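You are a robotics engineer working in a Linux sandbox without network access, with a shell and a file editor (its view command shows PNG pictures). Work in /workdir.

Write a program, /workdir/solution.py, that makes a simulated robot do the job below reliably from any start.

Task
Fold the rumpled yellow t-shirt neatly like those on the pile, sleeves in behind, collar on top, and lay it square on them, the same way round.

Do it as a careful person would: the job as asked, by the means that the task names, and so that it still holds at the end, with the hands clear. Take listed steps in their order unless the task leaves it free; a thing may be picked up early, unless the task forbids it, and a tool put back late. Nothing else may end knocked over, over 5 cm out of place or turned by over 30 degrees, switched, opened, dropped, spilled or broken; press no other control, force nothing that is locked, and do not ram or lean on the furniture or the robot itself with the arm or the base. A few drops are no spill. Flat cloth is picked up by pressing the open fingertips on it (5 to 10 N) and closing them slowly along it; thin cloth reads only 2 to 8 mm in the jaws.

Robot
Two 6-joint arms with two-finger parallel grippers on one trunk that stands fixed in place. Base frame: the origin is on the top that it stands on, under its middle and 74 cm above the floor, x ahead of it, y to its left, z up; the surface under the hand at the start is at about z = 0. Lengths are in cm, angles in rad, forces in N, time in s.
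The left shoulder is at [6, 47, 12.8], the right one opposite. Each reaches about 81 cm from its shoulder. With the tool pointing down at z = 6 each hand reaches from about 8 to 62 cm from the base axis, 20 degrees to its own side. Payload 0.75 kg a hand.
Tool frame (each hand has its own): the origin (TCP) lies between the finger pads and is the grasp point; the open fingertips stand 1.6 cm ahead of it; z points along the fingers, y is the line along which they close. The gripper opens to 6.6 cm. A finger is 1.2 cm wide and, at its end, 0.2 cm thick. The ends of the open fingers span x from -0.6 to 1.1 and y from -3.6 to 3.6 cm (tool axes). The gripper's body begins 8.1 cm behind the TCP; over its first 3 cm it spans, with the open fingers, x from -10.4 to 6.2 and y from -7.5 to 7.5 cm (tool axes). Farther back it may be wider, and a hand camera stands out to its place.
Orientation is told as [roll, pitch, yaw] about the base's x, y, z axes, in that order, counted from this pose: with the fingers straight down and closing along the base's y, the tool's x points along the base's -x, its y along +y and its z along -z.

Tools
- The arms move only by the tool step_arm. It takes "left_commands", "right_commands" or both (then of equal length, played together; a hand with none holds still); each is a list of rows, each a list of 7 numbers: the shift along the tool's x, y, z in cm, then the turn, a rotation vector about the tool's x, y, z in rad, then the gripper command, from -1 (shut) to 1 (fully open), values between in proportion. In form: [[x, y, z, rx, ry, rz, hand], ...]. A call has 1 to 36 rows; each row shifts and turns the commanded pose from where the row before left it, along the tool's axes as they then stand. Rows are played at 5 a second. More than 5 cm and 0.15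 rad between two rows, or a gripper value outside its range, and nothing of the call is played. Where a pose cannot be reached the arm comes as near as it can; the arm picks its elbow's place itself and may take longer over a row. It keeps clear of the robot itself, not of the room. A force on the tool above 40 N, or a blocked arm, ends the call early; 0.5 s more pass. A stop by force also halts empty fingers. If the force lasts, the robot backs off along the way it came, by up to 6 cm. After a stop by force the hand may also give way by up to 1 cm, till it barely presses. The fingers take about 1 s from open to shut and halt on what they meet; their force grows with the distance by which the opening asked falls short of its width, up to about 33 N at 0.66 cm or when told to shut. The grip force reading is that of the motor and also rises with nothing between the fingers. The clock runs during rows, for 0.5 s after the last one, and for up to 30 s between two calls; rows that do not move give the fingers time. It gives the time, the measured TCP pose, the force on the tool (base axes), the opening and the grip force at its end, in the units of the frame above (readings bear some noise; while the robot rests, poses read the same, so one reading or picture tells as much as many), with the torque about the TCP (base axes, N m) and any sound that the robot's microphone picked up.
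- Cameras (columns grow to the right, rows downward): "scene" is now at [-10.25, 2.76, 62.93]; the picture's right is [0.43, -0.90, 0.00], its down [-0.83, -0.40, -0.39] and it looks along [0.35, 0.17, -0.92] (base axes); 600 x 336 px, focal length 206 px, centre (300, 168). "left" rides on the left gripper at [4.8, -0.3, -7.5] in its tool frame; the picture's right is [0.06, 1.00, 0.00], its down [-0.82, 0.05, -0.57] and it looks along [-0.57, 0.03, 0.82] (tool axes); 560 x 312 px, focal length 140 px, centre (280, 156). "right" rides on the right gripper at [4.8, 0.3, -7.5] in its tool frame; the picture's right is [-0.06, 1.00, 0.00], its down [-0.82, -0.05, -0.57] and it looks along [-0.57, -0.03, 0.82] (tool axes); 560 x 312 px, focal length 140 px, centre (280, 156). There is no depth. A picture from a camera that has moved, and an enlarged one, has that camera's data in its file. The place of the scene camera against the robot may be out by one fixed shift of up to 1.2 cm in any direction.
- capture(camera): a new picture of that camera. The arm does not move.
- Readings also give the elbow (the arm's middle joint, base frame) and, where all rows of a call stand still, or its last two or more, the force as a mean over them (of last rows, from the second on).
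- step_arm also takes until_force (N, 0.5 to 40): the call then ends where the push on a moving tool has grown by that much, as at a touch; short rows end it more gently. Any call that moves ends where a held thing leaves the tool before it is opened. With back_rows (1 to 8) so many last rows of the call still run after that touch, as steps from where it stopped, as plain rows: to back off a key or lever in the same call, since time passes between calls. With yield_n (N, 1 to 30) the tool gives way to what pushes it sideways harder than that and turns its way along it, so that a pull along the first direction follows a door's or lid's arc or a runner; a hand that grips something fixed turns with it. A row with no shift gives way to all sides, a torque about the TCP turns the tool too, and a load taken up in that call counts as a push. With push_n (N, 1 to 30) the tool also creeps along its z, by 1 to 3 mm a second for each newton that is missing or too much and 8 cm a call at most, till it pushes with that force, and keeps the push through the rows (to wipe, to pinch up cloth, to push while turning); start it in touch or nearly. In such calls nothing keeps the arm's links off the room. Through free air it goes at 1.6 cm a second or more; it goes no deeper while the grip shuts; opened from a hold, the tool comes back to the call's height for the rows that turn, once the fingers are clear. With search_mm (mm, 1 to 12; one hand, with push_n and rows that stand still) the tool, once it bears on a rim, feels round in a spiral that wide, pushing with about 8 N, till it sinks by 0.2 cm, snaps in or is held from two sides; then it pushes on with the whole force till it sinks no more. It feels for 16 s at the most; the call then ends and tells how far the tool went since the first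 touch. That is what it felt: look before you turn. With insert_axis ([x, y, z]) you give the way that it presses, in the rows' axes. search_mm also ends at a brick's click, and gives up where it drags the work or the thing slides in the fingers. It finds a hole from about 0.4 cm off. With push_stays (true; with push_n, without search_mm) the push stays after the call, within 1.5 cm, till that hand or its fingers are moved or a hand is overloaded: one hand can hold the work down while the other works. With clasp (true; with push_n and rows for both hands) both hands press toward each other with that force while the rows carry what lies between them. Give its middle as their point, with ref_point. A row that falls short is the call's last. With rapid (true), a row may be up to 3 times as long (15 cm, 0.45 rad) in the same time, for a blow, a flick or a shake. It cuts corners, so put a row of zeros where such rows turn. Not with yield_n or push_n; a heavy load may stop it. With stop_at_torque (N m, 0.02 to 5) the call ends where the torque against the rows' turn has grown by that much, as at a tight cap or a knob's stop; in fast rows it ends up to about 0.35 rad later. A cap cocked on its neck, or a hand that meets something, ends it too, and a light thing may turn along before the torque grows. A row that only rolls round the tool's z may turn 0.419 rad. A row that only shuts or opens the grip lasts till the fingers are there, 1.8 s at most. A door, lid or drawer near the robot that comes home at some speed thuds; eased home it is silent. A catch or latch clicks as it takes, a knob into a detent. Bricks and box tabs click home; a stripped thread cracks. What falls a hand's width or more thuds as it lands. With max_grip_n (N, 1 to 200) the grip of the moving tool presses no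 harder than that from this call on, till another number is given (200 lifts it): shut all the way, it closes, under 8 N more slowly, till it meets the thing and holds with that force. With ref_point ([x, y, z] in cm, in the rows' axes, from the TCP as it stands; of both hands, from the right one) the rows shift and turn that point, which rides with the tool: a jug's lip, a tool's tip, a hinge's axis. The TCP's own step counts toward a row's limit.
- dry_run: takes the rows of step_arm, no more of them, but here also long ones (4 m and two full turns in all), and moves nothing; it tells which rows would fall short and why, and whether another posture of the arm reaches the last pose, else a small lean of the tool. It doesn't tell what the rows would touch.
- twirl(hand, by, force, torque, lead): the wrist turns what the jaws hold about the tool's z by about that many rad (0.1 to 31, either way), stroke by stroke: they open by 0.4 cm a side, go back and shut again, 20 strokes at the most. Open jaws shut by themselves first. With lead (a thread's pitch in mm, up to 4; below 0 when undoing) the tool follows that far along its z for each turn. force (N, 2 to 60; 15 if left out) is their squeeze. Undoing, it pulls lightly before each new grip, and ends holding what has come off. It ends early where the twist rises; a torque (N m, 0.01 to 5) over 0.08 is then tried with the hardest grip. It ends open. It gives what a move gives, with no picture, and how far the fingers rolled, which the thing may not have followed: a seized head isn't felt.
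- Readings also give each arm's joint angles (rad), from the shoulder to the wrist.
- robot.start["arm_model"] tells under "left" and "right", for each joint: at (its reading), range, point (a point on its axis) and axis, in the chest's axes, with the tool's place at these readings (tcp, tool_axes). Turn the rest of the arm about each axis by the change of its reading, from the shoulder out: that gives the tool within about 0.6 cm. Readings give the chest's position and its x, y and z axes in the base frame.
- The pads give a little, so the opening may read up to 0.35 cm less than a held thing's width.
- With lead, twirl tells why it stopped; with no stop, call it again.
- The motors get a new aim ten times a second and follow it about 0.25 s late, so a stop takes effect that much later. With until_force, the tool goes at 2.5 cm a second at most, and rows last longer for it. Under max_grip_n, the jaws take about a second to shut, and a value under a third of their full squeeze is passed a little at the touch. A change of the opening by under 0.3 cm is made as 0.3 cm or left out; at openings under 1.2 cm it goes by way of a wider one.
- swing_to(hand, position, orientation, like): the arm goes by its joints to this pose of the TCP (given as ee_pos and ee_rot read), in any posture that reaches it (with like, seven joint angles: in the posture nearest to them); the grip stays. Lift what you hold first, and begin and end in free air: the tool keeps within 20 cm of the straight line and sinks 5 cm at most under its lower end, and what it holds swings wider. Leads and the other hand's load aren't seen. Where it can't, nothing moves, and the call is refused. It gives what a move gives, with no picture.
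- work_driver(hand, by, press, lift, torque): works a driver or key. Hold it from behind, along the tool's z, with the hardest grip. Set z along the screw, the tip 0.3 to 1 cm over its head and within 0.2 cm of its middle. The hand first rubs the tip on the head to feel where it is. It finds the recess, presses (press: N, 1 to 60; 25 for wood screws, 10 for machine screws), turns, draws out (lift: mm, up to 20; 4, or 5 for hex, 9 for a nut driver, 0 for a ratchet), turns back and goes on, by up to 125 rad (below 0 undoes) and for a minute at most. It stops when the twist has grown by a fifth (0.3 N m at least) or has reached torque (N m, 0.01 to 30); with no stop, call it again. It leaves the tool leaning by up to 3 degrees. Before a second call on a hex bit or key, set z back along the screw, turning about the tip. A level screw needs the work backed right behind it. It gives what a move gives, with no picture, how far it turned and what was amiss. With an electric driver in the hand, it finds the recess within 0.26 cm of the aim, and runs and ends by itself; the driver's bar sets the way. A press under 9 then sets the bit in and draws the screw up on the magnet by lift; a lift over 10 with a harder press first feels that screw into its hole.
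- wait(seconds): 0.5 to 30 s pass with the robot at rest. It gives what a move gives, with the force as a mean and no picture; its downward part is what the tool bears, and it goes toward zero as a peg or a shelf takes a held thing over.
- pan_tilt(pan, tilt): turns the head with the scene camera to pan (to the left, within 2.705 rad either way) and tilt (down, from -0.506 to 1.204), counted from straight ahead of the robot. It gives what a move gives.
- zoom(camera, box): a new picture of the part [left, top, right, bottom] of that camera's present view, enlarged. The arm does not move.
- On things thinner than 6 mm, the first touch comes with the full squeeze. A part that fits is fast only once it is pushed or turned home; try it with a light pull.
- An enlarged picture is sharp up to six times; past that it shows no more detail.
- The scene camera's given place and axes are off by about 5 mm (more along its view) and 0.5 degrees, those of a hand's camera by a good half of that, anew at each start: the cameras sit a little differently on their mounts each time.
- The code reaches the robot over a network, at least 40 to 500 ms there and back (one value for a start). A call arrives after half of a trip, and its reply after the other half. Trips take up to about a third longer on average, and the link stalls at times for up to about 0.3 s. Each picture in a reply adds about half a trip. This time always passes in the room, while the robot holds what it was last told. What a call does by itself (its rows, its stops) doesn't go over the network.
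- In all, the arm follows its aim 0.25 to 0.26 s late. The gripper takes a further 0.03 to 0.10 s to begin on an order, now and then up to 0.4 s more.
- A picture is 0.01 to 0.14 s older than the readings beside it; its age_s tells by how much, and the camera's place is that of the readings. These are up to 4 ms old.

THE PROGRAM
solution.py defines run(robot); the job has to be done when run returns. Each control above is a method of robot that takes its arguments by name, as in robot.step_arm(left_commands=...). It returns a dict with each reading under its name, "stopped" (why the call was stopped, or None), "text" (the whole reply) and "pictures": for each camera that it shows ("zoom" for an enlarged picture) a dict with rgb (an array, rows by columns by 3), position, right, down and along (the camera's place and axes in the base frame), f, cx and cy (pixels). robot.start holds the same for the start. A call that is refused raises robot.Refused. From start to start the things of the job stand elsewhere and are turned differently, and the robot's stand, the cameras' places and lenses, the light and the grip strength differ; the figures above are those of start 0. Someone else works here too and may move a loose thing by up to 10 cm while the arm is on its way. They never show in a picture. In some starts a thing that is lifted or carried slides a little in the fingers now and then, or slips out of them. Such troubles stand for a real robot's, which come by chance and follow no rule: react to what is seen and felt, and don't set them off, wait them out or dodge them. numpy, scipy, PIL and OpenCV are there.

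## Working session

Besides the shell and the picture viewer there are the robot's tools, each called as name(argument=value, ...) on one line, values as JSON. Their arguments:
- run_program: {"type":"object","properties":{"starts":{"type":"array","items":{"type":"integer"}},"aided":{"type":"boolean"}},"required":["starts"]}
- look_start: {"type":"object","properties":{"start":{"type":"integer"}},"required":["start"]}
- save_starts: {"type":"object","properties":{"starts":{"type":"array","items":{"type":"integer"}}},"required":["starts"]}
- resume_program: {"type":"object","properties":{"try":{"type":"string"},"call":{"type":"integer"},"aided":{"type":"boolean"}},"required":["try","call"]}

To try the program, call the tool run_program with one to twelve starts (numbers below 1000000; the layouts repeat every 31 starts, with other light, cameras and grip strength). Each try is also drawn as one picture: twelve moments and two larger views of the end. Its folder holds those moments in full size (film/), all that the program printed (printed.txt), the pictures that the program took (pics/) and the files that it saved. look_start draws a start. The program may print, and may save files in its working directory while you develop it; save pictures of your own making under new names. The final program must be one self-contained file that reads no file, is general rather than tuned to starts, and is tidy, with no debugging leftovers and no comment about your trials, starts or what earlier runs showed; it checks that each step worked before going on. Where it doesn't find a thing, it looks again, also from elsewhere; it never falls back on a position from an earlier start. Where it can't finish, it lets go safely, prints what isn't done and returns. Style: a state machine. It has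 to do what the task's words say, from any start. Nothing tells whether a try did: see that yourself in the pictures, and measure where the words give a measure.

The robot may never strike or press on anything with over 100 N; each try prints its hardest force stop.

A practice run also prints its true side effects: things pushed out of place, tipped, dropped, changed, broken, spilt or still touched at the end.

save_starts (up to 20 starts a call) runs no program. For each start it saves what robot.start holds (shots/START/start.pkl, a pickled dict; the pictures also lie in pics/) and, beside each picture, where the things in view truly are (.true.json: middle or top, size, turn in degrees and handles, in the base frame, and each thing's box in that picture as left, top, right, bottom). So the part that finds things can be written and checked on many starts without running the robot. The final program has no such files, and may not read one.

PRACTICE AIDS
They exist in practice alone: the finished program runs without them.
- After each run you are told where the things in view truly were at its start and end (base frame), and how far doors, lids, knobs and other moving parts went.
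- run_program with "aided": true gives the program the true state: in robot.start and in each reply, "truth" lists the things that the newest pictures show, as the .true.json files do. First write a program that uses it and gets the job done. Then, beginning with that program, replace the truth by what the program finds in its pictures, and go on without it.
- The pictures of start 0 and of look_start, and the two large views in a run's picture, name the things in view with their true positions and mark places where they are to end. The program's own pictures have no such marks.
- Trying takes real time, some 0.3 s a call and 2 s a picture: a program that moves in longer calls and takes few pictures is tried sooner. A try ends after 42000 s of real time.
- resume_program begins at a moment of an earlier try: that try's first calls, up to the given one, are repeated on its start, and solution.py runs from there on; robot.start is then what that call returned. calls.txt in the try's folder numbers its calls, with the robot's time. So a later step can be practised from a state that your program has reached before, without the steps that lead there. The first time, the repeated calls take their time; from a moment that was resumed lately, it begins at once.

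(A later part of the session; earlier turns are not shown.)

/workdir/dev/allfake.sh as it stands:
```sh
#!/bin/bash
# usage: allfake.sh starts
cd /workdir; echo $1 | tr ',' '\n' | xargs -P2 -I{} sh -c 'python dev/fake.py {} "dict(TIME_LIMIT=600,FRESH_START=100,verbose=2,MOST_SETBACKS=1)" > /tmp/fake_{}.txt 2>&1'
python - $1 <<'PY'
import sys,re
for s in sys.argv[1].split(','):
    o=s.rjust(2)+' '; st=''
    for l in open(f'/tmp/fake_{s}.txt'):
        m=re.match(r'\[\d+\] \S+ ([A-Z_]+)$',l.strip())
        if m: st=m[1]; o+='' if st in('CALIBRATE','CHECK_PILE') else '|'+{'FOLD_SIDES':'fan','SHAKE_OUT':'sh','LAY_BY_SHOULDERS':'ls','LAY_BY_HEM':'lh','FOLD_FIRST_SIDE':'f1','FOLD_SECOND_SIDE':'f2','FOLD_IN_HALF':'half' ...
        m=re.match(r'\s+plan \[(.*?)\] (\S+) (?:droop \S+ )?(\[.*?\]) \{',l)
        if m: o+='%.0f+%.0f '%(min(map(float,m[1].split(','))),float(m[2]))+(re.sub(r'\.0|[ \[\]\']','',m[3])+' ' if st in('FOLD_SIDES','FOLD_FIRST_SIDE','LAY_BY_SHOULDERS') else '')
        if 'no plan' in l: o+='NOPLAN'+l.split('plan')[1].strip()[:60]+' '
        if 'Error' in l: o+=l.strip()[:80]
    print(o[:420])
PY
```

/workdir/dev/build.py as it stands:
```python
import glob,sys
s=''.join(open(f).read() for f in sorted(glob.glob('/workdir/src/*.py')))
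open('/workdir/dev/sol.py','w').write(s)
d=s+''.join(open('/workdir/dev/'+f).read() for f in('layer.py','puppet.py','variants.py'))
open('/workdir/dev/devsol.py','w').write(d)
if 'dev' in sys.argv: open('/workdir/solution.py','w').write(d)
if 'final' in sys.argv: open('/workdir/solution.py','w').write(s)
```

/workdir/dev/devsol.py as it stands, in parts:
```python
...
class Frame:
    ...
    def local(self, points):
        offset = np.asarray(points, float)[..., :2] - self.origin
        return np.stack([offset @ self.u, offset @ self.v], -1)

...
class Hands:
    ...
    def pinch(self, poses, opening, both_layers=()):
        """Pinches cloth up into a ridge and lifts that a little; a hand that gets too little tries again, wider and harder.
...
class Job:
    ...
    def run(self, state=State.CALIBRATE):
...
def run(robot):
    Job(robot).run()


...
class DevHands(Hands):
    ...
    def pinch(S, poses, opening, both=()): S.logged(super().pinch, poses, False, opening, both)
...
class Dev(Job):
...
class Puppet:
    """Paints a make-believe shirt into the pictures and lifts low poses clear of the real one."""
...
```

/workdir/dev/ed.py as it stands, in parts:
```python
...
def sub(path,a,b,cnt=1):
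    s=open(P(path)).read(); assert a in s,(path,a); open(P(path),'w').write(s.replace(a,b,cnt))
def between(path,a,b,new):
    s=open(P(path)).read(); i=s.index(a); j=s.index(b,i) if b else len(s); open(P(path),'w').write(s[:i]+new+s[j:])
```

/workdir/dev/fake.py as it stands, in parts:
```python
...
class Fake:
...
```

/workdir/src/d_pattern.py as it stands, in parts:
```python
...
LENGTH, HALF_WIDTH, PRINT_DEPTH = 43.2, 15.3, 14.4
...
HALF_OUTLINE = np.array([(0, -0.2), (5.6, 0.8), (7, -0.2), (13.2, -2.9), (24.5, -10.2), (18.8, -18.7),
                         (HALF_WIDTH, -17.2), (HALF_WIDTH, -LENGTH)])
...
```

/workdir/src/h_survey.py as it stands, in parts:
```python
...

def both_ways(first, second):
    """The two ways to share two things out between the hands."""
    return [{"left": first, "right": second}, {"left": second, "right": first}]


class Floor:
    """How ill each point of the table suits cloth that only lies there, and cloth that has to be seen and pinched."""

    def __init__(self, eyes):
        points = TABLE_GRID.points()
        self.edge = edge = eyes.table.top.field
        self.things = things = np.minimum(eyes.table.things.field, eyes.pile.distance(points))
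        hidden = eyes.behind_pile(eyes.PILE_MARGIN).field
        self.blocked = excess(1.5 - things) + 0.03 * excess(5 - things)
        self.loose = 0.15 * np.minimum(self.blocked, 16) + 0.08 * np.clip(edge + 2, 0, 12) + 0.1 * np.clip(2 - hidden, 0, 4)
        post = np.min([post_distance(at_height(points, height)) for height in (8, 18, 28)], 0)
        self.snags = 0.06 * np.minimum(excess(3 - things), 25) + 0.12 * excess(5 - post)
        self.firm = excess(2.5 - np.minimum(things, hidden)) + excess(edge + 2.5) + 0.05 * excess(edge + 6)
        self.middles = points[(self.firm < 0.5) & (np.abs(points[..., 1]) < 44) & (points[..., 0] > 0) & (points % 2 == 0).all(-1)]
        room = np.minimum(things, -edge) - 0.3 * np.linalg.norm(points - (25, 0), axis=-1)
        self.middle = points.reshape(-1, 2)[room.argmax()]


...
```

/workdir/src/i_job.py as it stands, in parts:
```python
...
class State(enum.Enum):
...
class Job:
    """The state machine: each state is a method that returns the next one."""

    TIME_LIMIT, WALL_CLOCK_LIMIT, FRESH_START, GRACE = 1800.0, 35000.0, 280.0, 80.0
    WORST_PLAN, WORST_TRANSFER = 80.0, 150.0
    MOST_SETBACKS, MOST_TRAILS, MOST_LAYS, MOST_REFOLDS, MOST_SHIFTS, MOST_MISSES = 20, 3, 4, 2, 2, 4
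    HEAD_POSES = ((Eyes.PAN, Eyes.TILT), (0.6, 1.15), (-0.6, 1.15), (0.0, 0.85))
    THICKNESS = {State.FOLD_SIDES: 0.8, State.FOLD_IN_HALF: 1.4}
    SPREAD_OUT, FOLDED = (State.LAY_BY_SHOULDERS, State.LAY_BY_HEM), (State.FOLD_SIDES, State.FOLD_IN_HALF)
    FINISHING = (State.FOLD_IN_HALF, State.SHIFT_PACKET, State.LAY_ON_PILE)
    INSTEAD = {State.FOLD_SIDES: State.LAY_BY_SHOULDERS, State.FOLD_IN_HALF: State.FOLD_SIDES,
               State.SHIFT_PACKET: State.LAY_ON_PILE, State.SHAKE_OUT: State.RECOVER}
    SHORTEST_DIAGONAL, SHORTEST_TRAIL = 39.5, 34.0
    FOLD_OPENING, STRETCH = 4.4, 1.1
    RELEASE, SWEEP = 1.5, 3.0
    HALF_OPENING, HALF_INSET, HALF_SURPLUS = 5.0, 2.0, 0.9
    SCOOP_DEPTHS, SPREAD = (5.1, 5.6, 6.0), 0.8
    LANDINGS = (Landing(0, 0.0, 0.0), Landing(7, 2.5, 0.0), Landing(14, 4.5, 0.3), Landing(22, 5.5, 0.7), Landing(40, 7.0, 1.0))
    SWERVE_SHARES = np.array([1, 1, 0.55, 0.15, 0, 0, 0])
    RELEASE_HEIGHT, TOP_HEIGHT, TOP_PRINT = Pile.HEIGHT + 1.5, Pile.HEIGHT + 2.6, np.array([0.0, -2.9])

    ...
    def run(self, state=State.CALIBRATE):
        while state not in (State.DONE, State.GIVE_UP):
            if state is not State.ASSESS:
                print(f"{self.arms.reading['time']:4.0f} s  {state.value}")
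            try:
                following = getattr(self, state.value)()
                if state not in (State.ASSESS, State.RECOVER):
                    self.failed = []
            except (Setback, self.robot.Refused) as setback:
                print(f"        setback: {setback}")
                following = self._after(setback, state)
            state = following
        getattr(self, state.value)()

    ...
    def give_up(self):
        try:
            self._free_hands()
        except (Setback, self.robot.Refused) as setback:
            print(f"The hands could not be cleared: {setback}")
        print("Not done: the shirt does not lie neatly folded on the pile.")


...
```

```bash
cd /workdir && mkdir -p /tmp/prev && cp /tmp/fake_*.txt /tmp/prev/ && bash dev/allfake.sh 313,1,18,10,23,327,0,2; for s in 313 1 18 10 23 327 0 2; do echo "$s: $(grep -m1 Diagonal /tmp/prev/fake_$s.txt | cut -c1-150)"; echo "$s: $(grep -m1 Diagonal /tmp/fake_$s.txt | cut -c1-150)"; done; cat dev/fake.py | head -70; cat dev/puppet.py
```

```text
313 |sh 54+1 46+0 46+2 |ls 41+4 (22,-11,-98) |fan 6+0 1,(18,-15,-120),left |half 0+5 |pile 0+25 |DONE 
 1 |sh 101+2 91+0 90+1 |ls 79+5 (20,-11,-90) |fan 15+0 1,(16,-15,-112),left |half 0+5 |pile 0+22 |DONE 
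18 |sh 97+1 90+0 89+1 |ls 81+6 (18,-9,-90) |fan 17+1 1,(16,-13,-105),left |half 0+4 |pile 0+56 |DONE 
10 |sh 132+1 141+0 143+1 |ls 117+3 (19,-18,-38) |fan 47+2 -1,(23,-21,-112),left |half 0+5 |shift 7+2 |pile 0+12 |DONE 
23 |sh 198+1 209+0 211+1 |ls 174+5 (17,-22,-7) |fan 120+16 -1,(15,-17,172),right |half 0+7 |pile 0+10 |DONE 
327 |sh 4+0 4+1 |ls 3+1 (37,4,0) |fan 2+2 -1,(33,10,15),right |half 0+2 |pile 0+56 |DONE 
 0 |sh 29+3 20+1 |ls 19+4 (35,22,150) |fan 15+12 -1,(33,20,15),right |half 0+5 |shift 2+3 |pile 0+12 |DONE 
 2 |sh 11+0 10+0 |ls 8+1 (37,14,0) |fan 4+2 1,(35,15,15),right |half 0+3 |pile 0+12 |DONE 
313:    plan [109.6, 45.9] 1.5 [([31.0, -10.0], 135), Diagonal(held=(24.5, -10.2), way=-1)] {'r': [(48, 12), (12, 12), (52, 12)], 'l': [(-74, 5), (-80, 84)
313:    plan [114.3, 45.9] 1.5 [([31.0, -10.0], 135), Diagonal(held=(24.5, -10.2), way=-1)] {'r': [(48, 12), (12, 12), (52, 12)], 'l': [(-74, 5), (-80, 84)
1:    plan [166.6, 90.1] 1.3 [([29.0, -10.0], 135), Diagonal(held=(24.5, -10.2), way=-1)] {'r': [(40, 12), (12, 12), (42, 12)], 'l': [(-80, 10), (-78, 72
1:    plan [182.4, 90.1] 1.3 [([29.0, -10.0], 135), Diagonal(held=(24.5, -10.2), way=-1)] {'r': [(42, 12), (14, 12), (44, 12)], 'l': [(-80, 10), (-78, 72
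18:    plan [172.2, 88.6] 0.7 [([26.0, -6.0], 150), Diagonal(held=(24.5, -10.2), way=-1)] {'r': [(40, 12), (17, 0), (47, 0)], 'l': [(-82, 10), (-65, 48), 
18:    plan [196.2, 88.6] 0.7 [([26.0, -6.0], 150), Diagonal(held=(24.5, -10.2), way=-1)] {'r': [(44, 12), (21, 0), (41, 0)], 'l': [(-82, 10), (-65, 48), 
10:    plan [178.1, 127.8] 1.6 [([25.0, -26.0], 38), Diagonal(held=(24.5, -10.2), way=-1)] {'l': [(-42, 24), (-8, 60), (-38, 24)], 'r': [(8, 10), (62, 0),
10:    plan [177.0, 143.3] 0.7 [([20.0, -12.0], 165), Diagonal(held=(24.5, -10.2), way=-1)] {'r': [(48, 12), (22, 12), (52, 12)], 'l': [(-74, 5), (-70, 36
23:    plan [248.2, 211.4] 0.9 [([18.0, -16.0], 165), Diagonal(held=(24.5, -10.2), way=-1)] {'r': [(38, 12), (12, 12), (72, 24)], 'l': [(-74, 15), (-80, 4
23:    plan [266.8, 211.4] 0.9 [([18.0, -16.0], 165), Diagonal(held=(24.5, -10.2), way=-1)] {'r': [(38, 12), (12, 12), (72, 24)], 'l': [(-74, 15), (-80, 4
327:    plan [4.0, 14.8] 0.6 [([28.0, 8.0], -165), Diagonal(held=(-24.5, -10.2), way=1)] {'l': [(-52, 12), (-15, 0), (-25, 0)], 'r': [(23, 5), (80, 48), (8
327:    plan [4.0, 14.8] 0.6 [([28.0, 8.0], -165), Diagonal(held=(-24.5, -10.2), way=1)] {'l': [(-52, 12), (-15, 0), (-25, 0)], 'r': [(23, 5), (80, 48), (8
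0:    plan [19.6, 38.2] 1.3 [([33.0, 31.0], -22), Diagonal(held=(-24.5, -10.2), way=1)] {'r': [(33, 24), (47, 60), (47, 24)], 'l': [(-62, 25), (-38, 12),
0:    plan [19.6, 38.2] 1.3 [([33.0, 31.0], -22), Diagonal(held=(-24.5, -10.2), way=1)] {'r': [(33, 24), (47, 60), (47, 24)], 'l': [(-62, 25), (-38, 12),
2:    plan [10.5, 24.4] 0.5 [([41.0, 9.0], 158), Diagonal(held=(-24.5, -10.2), way=1)] {'l': [(-57, 12), (-27, 60), (-27, 12)], 'r': [(33, 5), (62, 36), 
2:    plan [10.5, 24.4] 0.5 [([41.0, 9.0], 158), Diagonal(held=(-24.5, -10.2), way=1)] {'l': [(-57, 12), (-27, 60), (-27, 12)], 'r': [(33, 5), (62, 36), 
# kinematic stand-in robot for smoke tests: replays given pictures
import sys,pickle,numpy as np,cv2,json,glob; sys.path.insert(0,'/workdir/dev')
from sol import *
def scene(s):
    if s>=300:
        f=[x for x in sorted(glob.glob(sorted(glob.glob(f'/workdir/runs/03*_start{s}'))[-1]+'/pics/*_scene.png')) if int(x.split('/')[-1][:3])>=9][0]
        d=json.load(open(f[:-4]+'.json')); d['rgb']=cv2.imread(f)[...,::-1].copy(); return d
    f=glob.glob(f'/workdir/runs/006_start{s}/D.pkl')
    if f: return pickle.load(open(f[0],'rb'))['scene']
    f=sorted(glob.glob(sorted(glob.glob(f'/workdir/runs/01[2-9]_start{s}'))[-1]+'/pics/*_scene.png')); f=[x for x in f if int(x.split('/')[-1][:3])>=9][0]
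    d=json.load(open(f[:-4]+'.json')); d['rgb']=cv2.imread(f)[...,::-1].copy(); return d
class Fake:
    class Refused(Exception): pass
    def __init__(S,s):
        S.start=pickle.load(open((glob.glob(f'/workdir/shots/{s}/start.pkl')+['/workdir/shots/25/start.pkl'])[0],'rb')); S.P=scene(s); S.R={k:v for k,v in S.start.items() if k not in('pictures','text')}; S.t=0
    def out(S,**k): return {**S.R,'time':S.t,'stopped':None,'text':'time',**k}
    def pan_tilt(S,pan,tilt): return S.out()
    def wait(S,seconds): return S.out()
    def swing_to(S,hand,position,orientation,like=None): S.R[hand+'_ee_pos']=position; S.R[hand+'_ee_rot']=orientation; return S.out()
    def capture(S,camera): return S.out(pictures={camera:dict(S.P)})
    def zoom(S,camera,box):
        p=dict(S.P); k=min(600/(box[2]-box[0]),336/(box[3]-box[1])); c=np.array([box[0]+box[2],box[1]+box[3]])/2; t=np.array([300,168])-k*c
        p['rgb']=cv2.warpAffine(p['rgb'],np.array([[k,0,t[0]],[0,k,t[1]]]),(600,336)); p['f']*=k; p['cx']=p['cx']*k+t[0]; p['cy']=p['cy']*k+t[1]
        return S.out(pictures={'zoom':p})
    def step_arm(S,**k):
        for s in SIDES:
            rows=k.get(s+'_commands')
            if not rows: continue
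            assert len(rows)<=36
            p=np.array(S.R[s+'_ee_pos'],float); R=Rotation.from_euler('xyz',S.R[s+'_ee_rot']).as_matrix()@TOOL_DOWN
            for r in rows:
                assert np.linalg.norm(r[:3])<=5 and np.linalg.norm(r[3:6])<=.15 and -1<=r[6]<=1,r
                p=p+R@r[:3]; R=R@turn(r[3:6]); sp=arm_posture(s,p+R@FINGERTIP,R)[0]; assert sp<59.8,(s,p,sp)
            S.R[s+'_ee_pos']=p.tolist(); S.R[s+'_ee_rot']=Rotation.from_matrix(R@TOOL_DOWN).as_euler('xyz').tolist(); S.R[s+'_grip_width']=max(.3,(rows[-1][6]+1)*3.3); n=len(rows)
        S.t+=n*.2+.7; return S.out()
if __name__=='__main__':
    import devsol as D,os,time
    for s in sys.argv[1].split(','):
        os.makedirs(f'/workdir/runs/fake_start{s}',exist_ok=True); os.chdir(f'/workdir/runs/fake_start{s}'); os.system('rm -f d*.png')
        V={**D.BASE,'verbose':0,**eval(sys.argv[2] if len(sys.argv)>2 else '{}')}; p=D.Puppet(Fake(int(s)),False,V); j=D.Dev(p,V,p); print('=====',s); j.run()


class Puppet:
    """Paints a make-believe shirt into the pictures and lifts low poses clear of the real one."""
    def __init__(S, r, air, V):
        S.r = r; S.air = air; S.V = V; S.Refused = r.Refused; S.shape = None; S.mark = None; S.cmd = {}; S.shut = {}; S.start = S.fix(dict(r.start)); S.heap = None
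        for s in SIDES: S.sync(s, S.start)
    def up(S, p): return p + UP * 9 * np.clip(1 - p[2] / 25, 0, 1) * S.air
    def down(S, p): return p - UP * 9 * np.clip(1 - (p[2] - 9) / 16, 0, 1) * S.air
    def axes(S, o, s): return Rotation.from_euler('xyz', o[s + '_ee_rot']).as_matrix() @ TOOL_DOWN
    def sync(S, s, o): S.cmd[s] = np.array(o[s + '_ee_pos'], float), S.axes(o, s)
    def fix(S, o):
        for s in SIDES:
            if s + '_ee_pos' in o: o[s + '_ee_pos'] = S.down(np.array(o[s + '_ee_pos'], float)).tolist()
            if S.shut.get(s) and s + '_grip_width' in o: o[s + '_grip_width'] = 1.2
        return o
    def pan_tilt(S, **k): return S.fix(S.r.pan_tilt(**k))
    def wait(S, **k):
        o = S.fix(S.r.wait(**k))
        for s in SIDES: S.sync(s, o)
        return o
    def swing_to(S, **k):
        o = S.fix(S.r.swing_to(**k)); S.cmd[k['hand']] = np.array(k['position']), Rotation.from_euler('xyz', k['orientation']).as_matrix() @ TOOL_DOWN; return o
    def step_arm(S, **k):
        for s in SIDES:
            rows = []
            for r in k.get(s + '_commands', []):
                p, R = S.cmd[s]; q = p + R @ r[:3]; d = R.T @ (S.up(q) - S.up(p)); rows.append([*d.tolist(), *r[3:]]); S.cmd[s] = q, R @ turn(r[3:6]); S.shut[s] = r[6] == -1
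            if rows: k[s + '_commands'] = rows
        return S.fix(S.r.step_arm(**k))
    def paint(S, p):
        p = dict(p); v = View(p); im = v.rgb.copy()
        if S.shape is not None:
            m = widened(yellow(im) & ~v.covered_by(S.pile.corners(1.2)), 9) & ~v.covered_by(S.pile.corners(1.2)); ring = widened(m, 15) & ~m & ~v.covered_by(S.pile.corners(1.2))
            if m.any(): im[widened(m, 9) & ~v.covered_by(S.pile.corners(1.2))] = np.median(im[ring], 0)
            for poly in S.shape: cv2.fillPoly(im, [np.round(16 * (v.pixel(at_height(poly, .5)) - .5)).astype(np.int32)], (220, 170, 50), cv2.LINE_AA, 4)
            off = S.table.top.distance(v.on_plane(np.stack(np.indices(im.shape[:2])[::-1], -1) + .5, .5 * UP, UP)) > 0.2; im[off] = v.rgb[off]
            for ring in PRINT_RIMS.reshape(9, 12, 2) if S.mark is not None else (): cv2.fillPoly(im, [np.round(16 * (v.pixel(at_height(Frame(S.mark, S.ang).world(ring), .5)) - .5)).astype(np.int32)], (200, 60, 120), cv2.LINE_AA, 4)
        p['rgb'] = im; return p
    def capture(S, **k): o = S.fix(S.r.capture(**k)); o['pictures'] = {c: S.paint(p) for c, p in o['pictures'].items()}; return o
    def zoom(S, **k): o = S.fix(S.r.zoom(**k)); o['pictures'] = {c: S.paint(p) for c, p in o['pictures'].items()}; return o
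    def planned(S, job, best): S.pile = job.eyes.pile; S.table = job.eyes.table
    def trail(S, side, F, cuff): S.first = side; S.cuff = np.sign(cuff[0]); S.mark = None; k = .78 if cuff == LEFT_CUFF and S.pile.frame.v[0] < 0 else 1; S.shape = [F.world(np.array([(-1, 0), (1, 0), (7, -25), (5, -41), (0, -45), (-7, -30)]) * k)]
    def after(S, st, job):
        G = job.laid_in; S.ang = G.angle if G else 0; O = resampled(OUTLINE, .4)
        if st in (State.SHAKE_OUT, State.TAKE_OFF_PILE) and job.diagonal.shows_hem:
            D = job.diagonal; l = D._local(O); S.flip = not D.face_up((0, -LENGTH)); S.mark = None
            S.shape = [G.world(np.stack([D.way * l[:, 0], -np.maximum(w * l[:, 1], 0)], -1)) for w in (1, -1)]
        elif st is State.SHAKE_OUT:
            e = {s: job.plan.legs[-1][s][-1][0][:2] for s in SIDES}; a, b = e[S.first], e[OTHER[S.first]]; back = unit(job.plan.legs[-1][S.first][0][0][:2] - a)
            g = 1 if np.cross(at_height(b - a, 0), at_height(back, 0))[2] > 0 else -1; c, h = np.array([-23. * g, -12]), np.array([13.5 * g, -41.5])
            F = Frame((0, 0), heading(b - a) - heading(Frame((0, 0), 0).world(h - c))); F = Frame((a + b) / 2 - F.world((c + h) / 2), F.angle); W = F.world(O); d = (W - a) @ back
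            S.shape = [W - np.minimum(d, 0)[:, None] * back, W - (np.maximum(d, 0) + 2 * np.minimum(d, 0))[:, None] * back]; S.flip = g == S.cuff; S.mark = None if S.flip else F.world((0, -12))
        elif st in (State.LAY_BY_SHOULDERS, State.LAY_BY_HEM):
            if st is State.LAY_BY_SHOULDERS and (S.flip or S.V.get('hem')): O[:, 1] = np.minimum(O[:, 1], -4)
            S.shape = [G.world(O)]; S.mark = G.world((0, -14.6))
        elif st is State.FOLD_SIDES:
            for w in (1, -1): O[:, 0] = w * np.minimum(w * O[:, 0], 9.3 + O[:, 1] / 20)
            S.shape = [G.world(O)]; S.mark = G.world((0, -14.6))
        elif st is State.FOLD_IN_HALF:
            O[:, 0] = np.clip(O[:, 0], -9.2, 9.2); O[:, 1] = np.maximum(O[:, 1], -21.5); G = G.moved((0, -HALF_FOLD_TRAVEL)); S.shape = [G.world(O)]; S.mark = G.world((0, -14.6))
        elif st is State.SHIFT_PACKET:
            (s, w), = job.plan.legs[0].items(); d = (w[-1][0] - job.plan.starts[s][0])[:2]; S.shape = [S.shape[0] + d]; S.mark = S.mark + d
        elif st in (State.LAY_ON_PILE,): S.shape = []; S.mark = None
```

```bash
cd /workdir && cat > /tmp/t_resh.py <<'EOF'
import sys; sys.path.insert(0,'/workdir/dev')
from fake import *
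import devsol as D,os
s=sys.argv[1]; os.makedirs(f'/workdir/runs/fake_start{s}',exist_ok=True); os.chdir(f'/workdir/runs/fake_start{s}')
V={**D.BASE,'verbose':0,'TIME_LIMIT':420,'MOST_LAYS':1}; p=D.Puppet(Fake(int(s)),False,V); j=D.Dev(p,V,p); j._straight_sides=lambda:{}
f=j._shake_from
def g(pinch,held,from_hem=False): print('   SHAKE_FROM',pinch.point,held,from_hem, None if j.hem is None else j.hem[0].local(pinch.point)); return f(pinch,held,from_hem)
j._shake_from=g; j.run()
EOF
(python /tmp/t_resh.py 25 > /tmp/a.txt 2>&1 & python /tmp/t_resh.py 313 > /tmp/b.txt 2>&1; wait); grep -h 'SHAKE_FROM\|Diagonal\| s  \|Error\|setback\|Traceback' /tmp/a.txt /tmp/b.txt | cut -c1-170
```

```text
   0 s  calibrate
   1 s  shake_out
   SHAKE_FROM [16.2  7.4  0.4] (-24.5, -10.2) False None
   plan [7.2, 19.8] 0.5 [([41.0, 8.0], 165), Diagonal(held=(-24.5, -10.2), way=1)] {'l': [(-56, 12), (-19, 48), (-19, 12)], 'r': [(33, 5), (70, 36), (70, 12)]} 0.5s
  51 s  lay_by_shoulders
  82 s  shake_out
   SHAKE_FROM [51.6  5.5  0.4] (6.5, -4.2) False [ 6.4 39.1]
   plan [4.7, 17.4] 0.6 [([46.0, 10.0], 158), Diagonal(held=(6.5, -4.2), way=1)] {'l': [(-60, 12), (-30, 72), (-30, 12)], 'r': [(33, 5), (63, 36), (63, 12)]} 0.5s
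 133 s  lay_by_hem
 163 s  shake_out
   SHAKE_FROM [51.8 -6.1  0.4] (24.5, -10.2) True [-13.6   1.6]
   plan [16.8, 4.5] 0.5 [([42.0, 16.0], 165), Diagonal(held=(24.5, -10.2), way=-1)] {'l': [(-52, 12), (-15, 48), (-15, 12)], 'r': [(33, 5), (70, 48), (70, 12)]} 0.3s
 214 s  lay_by_shoulders
 244 s  shake_out
   SHAKE_FROM [21.7 23.3  0.4] (6.5, -4.2) False [ 6.5 35.2]
   plan [4.7, 17.4] 0.6 [([46.0, 10.0], 158), Diagonal(held=(6.5, -4.2), way=1)] {'l': [(-52, 12), (-23, 72), (-23, 12)], 'r': [(33, 5), (63, 36), (63, 12)]} 0.4s
 294 s  lay_by_hem
 324 s  shake_out
   SHAKE_FROM [55.4 20.9  0.4] (-24.5, -10.2) True [13.6  1.6]
   plan [3.4, 15.3] 0.6 [([25.0, 24.0], -38), Diagonal(held=(-24.5, -10.2), way=1)] {'l': [(-30, 12), (-16, 0), (-16, 0)], 'r': [(33, 0), (68, 60), (68, 24)]} 0.4s
 373 s  lay_by_shoulders
        setback: the hands cannot work there
 373 s  shake_out
   SHAKE_FROM [54.8 31.2  0.4] (-24.5, -10.2) False None
   plan [7.2, 19.8] 0.5 [([41.0, 8.0], 165), Diagonal(held=(-24.5, -10.2), way=1)] {'l': [(-35, 12), (2, 48), (2, 12)], 'r': [(33, 5), (70, 36), (70, 12)]} 0.3s
   0 s  calibrate
   1 s  shake_out
   SHAKE_FROM [ 11.2 -11.    0.4] (-24.5, -10.2) False None
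   plan [114.3, 45.9] 1.5 [([31.0, -10.0], 135), Diagonal(held=(24.5, -10.2), way=-1)] {'r': [(48, 12), (12, 12), (52, 12)], 'l': [(-74, 5), (-80, 84), (-70, 12)]} 0.4s
  79 s  lay_by_shoulders
 113 s  shake_out
   SHAKE_FROM [ 13.3 -26.7   0.4] (6.5, -4.2) False [ 6.8 38.9]
   plan [51.0, 83.3] 0.5 [([11.0, -11.0], -15), Diagonal(held=(6.5, -4.2), way=1)] {'r': [(43, 12), (47, 0), (47, 12)], 'l': [(-74, 5), (-100, 12), (-100, 12)]} 0.4s
 162 s  lay_by_hem
        setback: a hand fell short of its pose
 209 s  recover
 212 s  shake_out
   SHAKE_FROM [ 23.7 -39.6   0.4] (-24.5, -10.2) False [ 8.9 40.2]
   plan [114.3, 45.9] 1.5 [([31.0, -10.0], 135), Diagonal(held=(24.5, -10.2), way=-1)] {'r': [(48, 12), (12, 12), (52, 12)], 'l': [(-74, 5), (-80, 84), (-70, 12)]} 0.6s
 287 s  lay_by_shoulders
 321 s  shake_out
   SHAKE_FROM [ 13.3 -26.7   0.4] (6.5, -4.2) False [ 6.8 38.9]
   plan [51.0, 83.3] 0.5 [([11.0, -11.0], -15), Diagonal(held=(6.5, -4.2), way=1)] {'r': [(43, 12), (47, 0), (47, 12)], 'l': [(-74, 5), (-100, 12), (-100, 12)]} 0.4s
 370 s  lay_by_hem
        setback: a hand fell short of its pose
 416 s  recover
 420 s  shake_out
   SHAKE_FROM [35.8  3.7  0.4] (-24.5, -10.2) True [-13.2   1.1]
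   plan [114.3, 45.9] 1.5 [([31.0, -10.0], 135), Diagonal(held=(24.5, -10.2), way=-1)] {'r': [(48, 12), (12, 12), (52, 12)], 'l': [(-74, 5), (-80, 84), (-70, 12)]} 0.3s
```

```bash
cd /workdir && python dev/build.py && sed -n 1,112p src/a_geometry.py; sed -n 160,192p src/a_geometry.py; python - <<'EOF'
import ast,re
s=open('/workdir/dev/sol.py').read(); t=ast.parse(s)
names=set()
for n in ast.walk(t):
    if isinstance(n,(ast.FunctionDef,ast.ClassDef)): names.add(n.name)
    if isinstance(n,ast.Name) and isinstance(n.ctx,ast.Store) and n.id.isupper(): names.add(n.id)
    if isinstance(n,ast.Attribute) and isinstance(n.ctx,ast.Store): names.add(n.attr)
    if isinstance(n,ast.alias): names.add(n.asname or n.name)
print('used once:',[n for n in names if len(re.findall(r'\b'+re.escape(n)+r'\b',s))<2])
print('longest',max(map(len,s.split('\n'))), 'comments:',[l.strip() for l in s.split('\n') if '#' in l])
EOF
```

```text
import contextlib
import enum
import functools
import itertools
import math
import re
import time
import typing

import cv2
import numpy as np
from scipy.optimize import least_squares
from scipy.spatial.transform import Rotation

SIDES = ("left", "right")
OTHER = {"left": "right", "right": "left"}
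SIGN = {"left": 1.0, "right": -1.0}
UP = np.array([0.0, 0.0, 1.0])
QUARTER = math.pi / 2

# The robot (cm, rad).
SHOULDER = {side: np.array([6.0, 47.0 * SIGN[side], 12.8]) for side in SIDES}
UPPER_ARM, FOREARM, HAND = 30.6, 30.0, 21.6
WRIST_REACH, WRIST_BEND, LEAST_DROOP, STOOP = 59.0, 2.08, 0.2, 1.2
TOOL_DOWN = np.diag([-1.0, 1.0, -1.0])
FULL_OPENING = 6.6
FINGERTIP = np.array([0.25, 0.0, 1.6])
GRIPPER_HULL = np.array(
    [[6.2, 0, -7], [2.5, 7.5, -8.1], [2.5, -7.5, -8.1], [-2.5, 7.5, -8.1], [-2.5, -7.5, -8.1],
     [2.5, 0, -8.1], [2, 4, -4], [2, -4, -4], [-10.4, 2.5, -8.1], [-10.4, -2.5, -8.1],
     [-13, 0, -12], [4, 0, -14], [4, 4, -20], [4, -4, -20]]) - FINGERTIP
POST_FOOT, POST_TOP = np.array([1.0, 0.0, 0.0]), np.array([-16.0, 0.0, 52.0])
HEAD, HEAD_RADIUS = np.array([-14.0, 0.0, 61.0]), 9.0
POST_RADIUS, POST_GAP, POST_FOOT_RADIUS, ARM_FOOT_RADIUS = 2.5, 3.2, 5.0, 10.7


class Setback(Exception):
    """A step did not work; the job looks again and goes on from what it sees."""


class OutOfReach(Setback):
    """The hands cannot do a step where the shirt lies."""


# ---------------------------------------------------------------- geometry

def unit(vector):
    vector = np.asarray(vector, float)
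    return vector / (np.linalg.norm(vector, axis=-1, keepdims=True) + 1e-9)


def shortened(vector, length):
    return vector * min(1.0, length / (np.linalg.norm(vector) + 1e-9))


def heading(vector):
    return math.atan2(vector[1], vector[0])


def direction(angle):
    return np.stack([np.cos(angle), np.sin(angle)], -1)


def wrapped(angle, period=2 * math.pi):
    return (angle + period / 2) % period - period / 2


def at_height(xy, z):
    xy = np.asarray(xy, float)[..., :2]
    return np.concatenate([xy, np.broadcast_to(z, xy.shape[:-1])[..., None]], -1)


def turn(rotation_vector):
    return Rotation.from_rotvec(rotation_vector).as_matrix()


def turn_between(start, end):
    """The rotation vector, in the axes of start, that leads from start to end."""
    return Rotation.from_matrix(start.T @ end).as_rotvec()


def tool_axes(yaw, tilt):
    """The tool leaning by tilt towards yaw, its fingers closing level and across yaw."""
    yaw, tilt = np.broadcast_arrays(yaw, tilt)
    ahead, sine, cosine = at_height(direction(yaw), 0.0), np.sin(tilt)[..., None], np.cos(tilt)[..., None]
    return np.stack([-cosine * ahead - sine * UP, np.cross(UP, ahead), sine * ahead - cosine * UP], -1)


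def lean_of(axes):
    """The level rotation vector by which a tool leans away from straight down."""
    return unit(np.cross(-UP, axes[:, 2])) * math.acos(np.clip(-axes[2, 2], -1, 1))


def yaw_of(axes):
    """The yaw that a tool has when it is stood upright."""
    return heading(-(turn(-lean_of(axes)) @ axes)[:, 0])


def bearing(side, point):
    return heading(np.asarray(point)[:2] - SHOULDER[side][:2])


def outward(side, point, tilt):
    """The pose at point with the tool leaning straight away from the arm's shoulder."""
    return np.asarray(point, float), tool_axes(bearing(side, point), tilt)


def give(side, point):
    """By how many cm a hand's aim has to sink for each newton that it is to press at this point."""
    return (np.linalg.norm((point - SHOULDER[side])[:2]) / 28) ** 1.8 / 28


    """The squares of what lies above zero."""
    return np.maximum(values, 0) ** 2


def lattice(us, vs):
    return np.array([(u, v) for u in us for v in vs], float)


def box_distance(local, half_size):
    """Signed distance of points from a rectangle about the origin."""
    beyond = np.abs(local) - half_size
    return np.linalg.norm(np.maximum(beyond, 0), axis=-1) + np.minimum(beyond.max(-1), 0)


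class Frame:
    """Axes on the table: v runs towards a shirt's collar and u to the right of that."""

    def __init__(self, origin, angle):
        self.origin = np.asarray(origin, float)
        self.angle = float(angle)
        self.v = direction(self.angle)
        self.u = np.array([self.v[1], -self.v[0]])

    def world(self, local):
        local = np.asarray(local, float)
        return self.origin + local[..., :1] * self.u + local[..., 1:] * self.v

    def local(self, points):
        offset = np.asarray(points, float)[..., :2] - self.origin
        return np.stack([offset @ self.u, offset @ self.v], -1)

    def moved(self, local=(0.0, 0.0), twist=0.0):
        return Frame(self.world(local), self.angle + twist)
used once: ['both_ways', 'OUTLINE']
longest 140 comments: ['# The robot (cm, rad).', '# ---------------------------------------------------------------- geometry', '# ---------------------------------------------------------------- motion', '# ---------------------------------------------------------------- pictures', "# ---------------------------------------------------------------- the shirt's pattern", '# The flat shirt (cm): u from its middle line, v from the middle of its neck.', '# ---------------------------------------------------------------- the camera, the pile and the table', '# ---------------------------------------------------------------- planning', '# ---------------------------------------------------------------- handling cloth', '# ---------------------------------------------------------------- where to work', "# The shirt's parts and pinches in its own frame, and the ways of the hands as (way still to go, height).", '# ---------------------------------------------------------------- the job', '# ---- looking', '# ---- spreading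 the shirt out', '# ---- folding', '# ---- ending']
```

```bash
cd /workdir && grep -n "OUTLINE" -B3 -A3 src/*.py | head -40; grep -n "moved(" src/*.py | grep -c twist; grep -n "\.moved(" src/*.py | cut -c1-170
```

```text
src/d_pattern.py-6-LENGTH, HALF_WIDTH, PRINT_DEPTH = 43.2, 15.3, 14.4
src/d_pattern.py-7-CREASE, HEM_CREASE = 9.1, 7.5
src/d_pattern.py-8-TOP_PINCH, HEM_PINCH = -3.3, 2.0 - LENGTH
src/d_pattern.py:9:HALF_OUTLINE = np.array([(0, -0.2), (5.6, 0.8), (7, -0.2), (13.2, -2.9), (24.5, -10.2), (18.8, -18.7),
src/d_pattern.py-10-                         (HALF_WIDTH, -17.2), (HALF_WIDTH, -LENGTH)])
src/d_pattern.py:11:OUTLINE = np.vstack([HALF_OUTLINE, HALF_OUTLINE[:0:-1] * (-1, 1)])
src/d_pattern.py-12-HALF_TOP = np.array([(0, -0.3), (1, -0.23), (2, -0.11), (3, 0.1), (4, 0.39), (4.5, 0.64), (5, 0.98), (5.5, 0.93),
src/d_pattern.py-13-                     (6, 0.54), (6.5, 0.06), (7, -0.19), (8, -0.66), (9, -1.12), (10, -1.53), (14, -3.5)])
src/d_pattern.py-14-NECKLINE = np.array([(u, -5.7 + 0.105 * u ** 2 + 0.0008 * u ** 4) for u in np.linspace(-5.2, 5.2, 27)])
2
src/d_pattern.py:131:            frame = frame.moved(twist=-math.atan(slope))
src/e_room.py:226:        frame = frame.moved((0, outline[farthest(outline, 1, 1, 0)[0], 1] + 0.3))
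src/e_room.py:229:            return frame.moved(frame.local(collar.origin) * (0.6, 1))
src/i_job.py:532:        straight = self._abreast(pile.moved((0, (GRIP_FROM_FOLD - hang) / 2)), half_span,
src/i_job.py:544:        rise = self._abreast(frame.moved((left + right) / 2), abs(left[0] - right[0]) / 2 + self.SPREAD,
```

```bash
cd /workdir && grep -c HALF_OUTLINE src/*.py; cat > /tmp/e38.py <<'EOF'
import sys,re; sys.path.insert(0,'/workdir/dev')
from ed import *
J='src/i_job.py'
between('src/h_survey.py','def both_ways','class Floor','')
s=''.join(open('/workdir/src/'+f).read() for f in ('c_vision.py','d_pattern.py','e_room.py','h_survey.py','i_job.py'))
half='''HALF_OUTLINE = np.array([(0, -0.2), (5.6, 0.8), (7, -0.2), (13.2, -2.9), (24.5, -10.2), (18.8, -18.7),
                         (HALF_WIDTH, -17.2), (HALF_WIDTH, -LENGTH)])
'''
whole='OUTLINE = np.vstack([HALF_OUTLINE, HALF_OUTLINE[:0:-1] * (-1, 1)])\n'
gone=half+whole if s.count('HALF_OUTLINE')==3 else whole
sub('src/d_pattern.py',gone,'')
sub('dev/puppet.py','class Puppet:',gone+'\n\nclass Puppet:')
sub('src/a_geometry.py','import contextlib\n','''"""Folds a rumpled t-shirt like those on the pile and lays it on them.

The shirt is shaken out, laid flat and face up, folded to a strip with its sides and sleeves under it,
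folded in half, and carried onto the pile. After each move the scene camera shows how it lies, and the
state machine in Job goes on, repeats the move or begins afresh.
"""

import contextlib
''')
sub('src/a_geometry.py','''    """The hands cannot do a step where the shirt lies."""
''','''    """The hands cannot do a step where the shirt lies."""


# What the geometry raises on a picture that makes no sense.
MISREADINGS = (IndexError, ValueError, cv2.error)
''')
sub(J,'''            except (Setback, self.robot.Refused) as setback:
                print(f"        setback''','''            except (Setback, self.robot.Refused, *MISREADINGS) as setback:
                print(f"        setback''')
sub(J,'''        print("Not done: the shirt does not lie neatly folded on the pile.")
''','''        print("Not done: the shirt", self.UNDONE.get(self.last_move, "is neither folded nor on the pile."))
''')
sub(J,'''    SHORTEST_DIAGONAL, SHORTEST_TRAIL''','''    UNDONE = {State.FOLD_IN_HALF: "does not lie on the pile.", State.LAY_ON_PILE: "could not be laid neatly on the pile."}
    SHORTEST_DIAGONAL, SHORTEST_TRAIL''')
sub(J,'1800.0, 35000.0, 280.0, 80.0','1800.0, 8700.0, 280.0, 80.0')
EOF
python /tmp/e38.py && python dev/build.py && bash dev/allfake.sh 327,313,25,13; grep -c "setback" /tmp/fake_{327,313,25,13}.txt; grep -h "setback" /tmp/fake_{327,313,25,13}.txt
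```

```text
src/a_geometry.py:0
src/b_motion.py:0
src/c_vision.py:0
src/d_pattern.py:2
src/e_room.py:0
src/f_plan.py:0
src/g_hands.py:0
src/h_survey.py:0
src/i_job.py:0
327 |sh 4+0 4+1 |ls 3+1 (37,4,0) |fan 2+2 -1,(33,10,15),right |half 0+2 |pile 0+56 |DONE 
313 |sh 54+1 46+0 46+2 |ls 41+4 (22,-11,-98) |fan 6+0 1,(18,-15,-120),left |half 0+5 |pile 0+25 |DONE 
25 |sh 7+0 7+0 |ls 6+1 (35,12,0) |fan 2+2 1,(33,13,22),right |half 0+2 |pile 0+10 |DONE 
13 |sh 3+0 3+1 |ls 3+1 (37,2,0) |fan 2+2 -1,(33,12,22),right |half 0+2 |pile 0+22 |DONE 
/tmp/fake_327.txt:0
/tmp/fake_313.txt:0
/tmp/fake_25.txt:0
/tmp/fake_13.txt:0
```

```bash
cd /workdir && sed -i 's/1800.0, 8700.0, 280.0, 80.0/1800.0, 9000.0, 200.0, 80.0/' src/i_job.py && python dev/build.py final && cp -r src old/src037 && cp solution.py old/sol037.py && grep -n "TIME_LIMIT, WALL" solution.py && python -c "
import sys; sys.path.insert(0,'/workdir'); import solution; print(solution.run)" && grep -c "open(\|imwrite\|truth" solution.py; wc -l solution.py
```

```text
1675:    TIME_LIMIT, WALL_CLOCK_LIMIT, FRESH_START, GRACE = 1800.0, 9000.0, 200.0, 80.0
<function run at 0x7f7b927c4d60>
0
2275 solution.py
```

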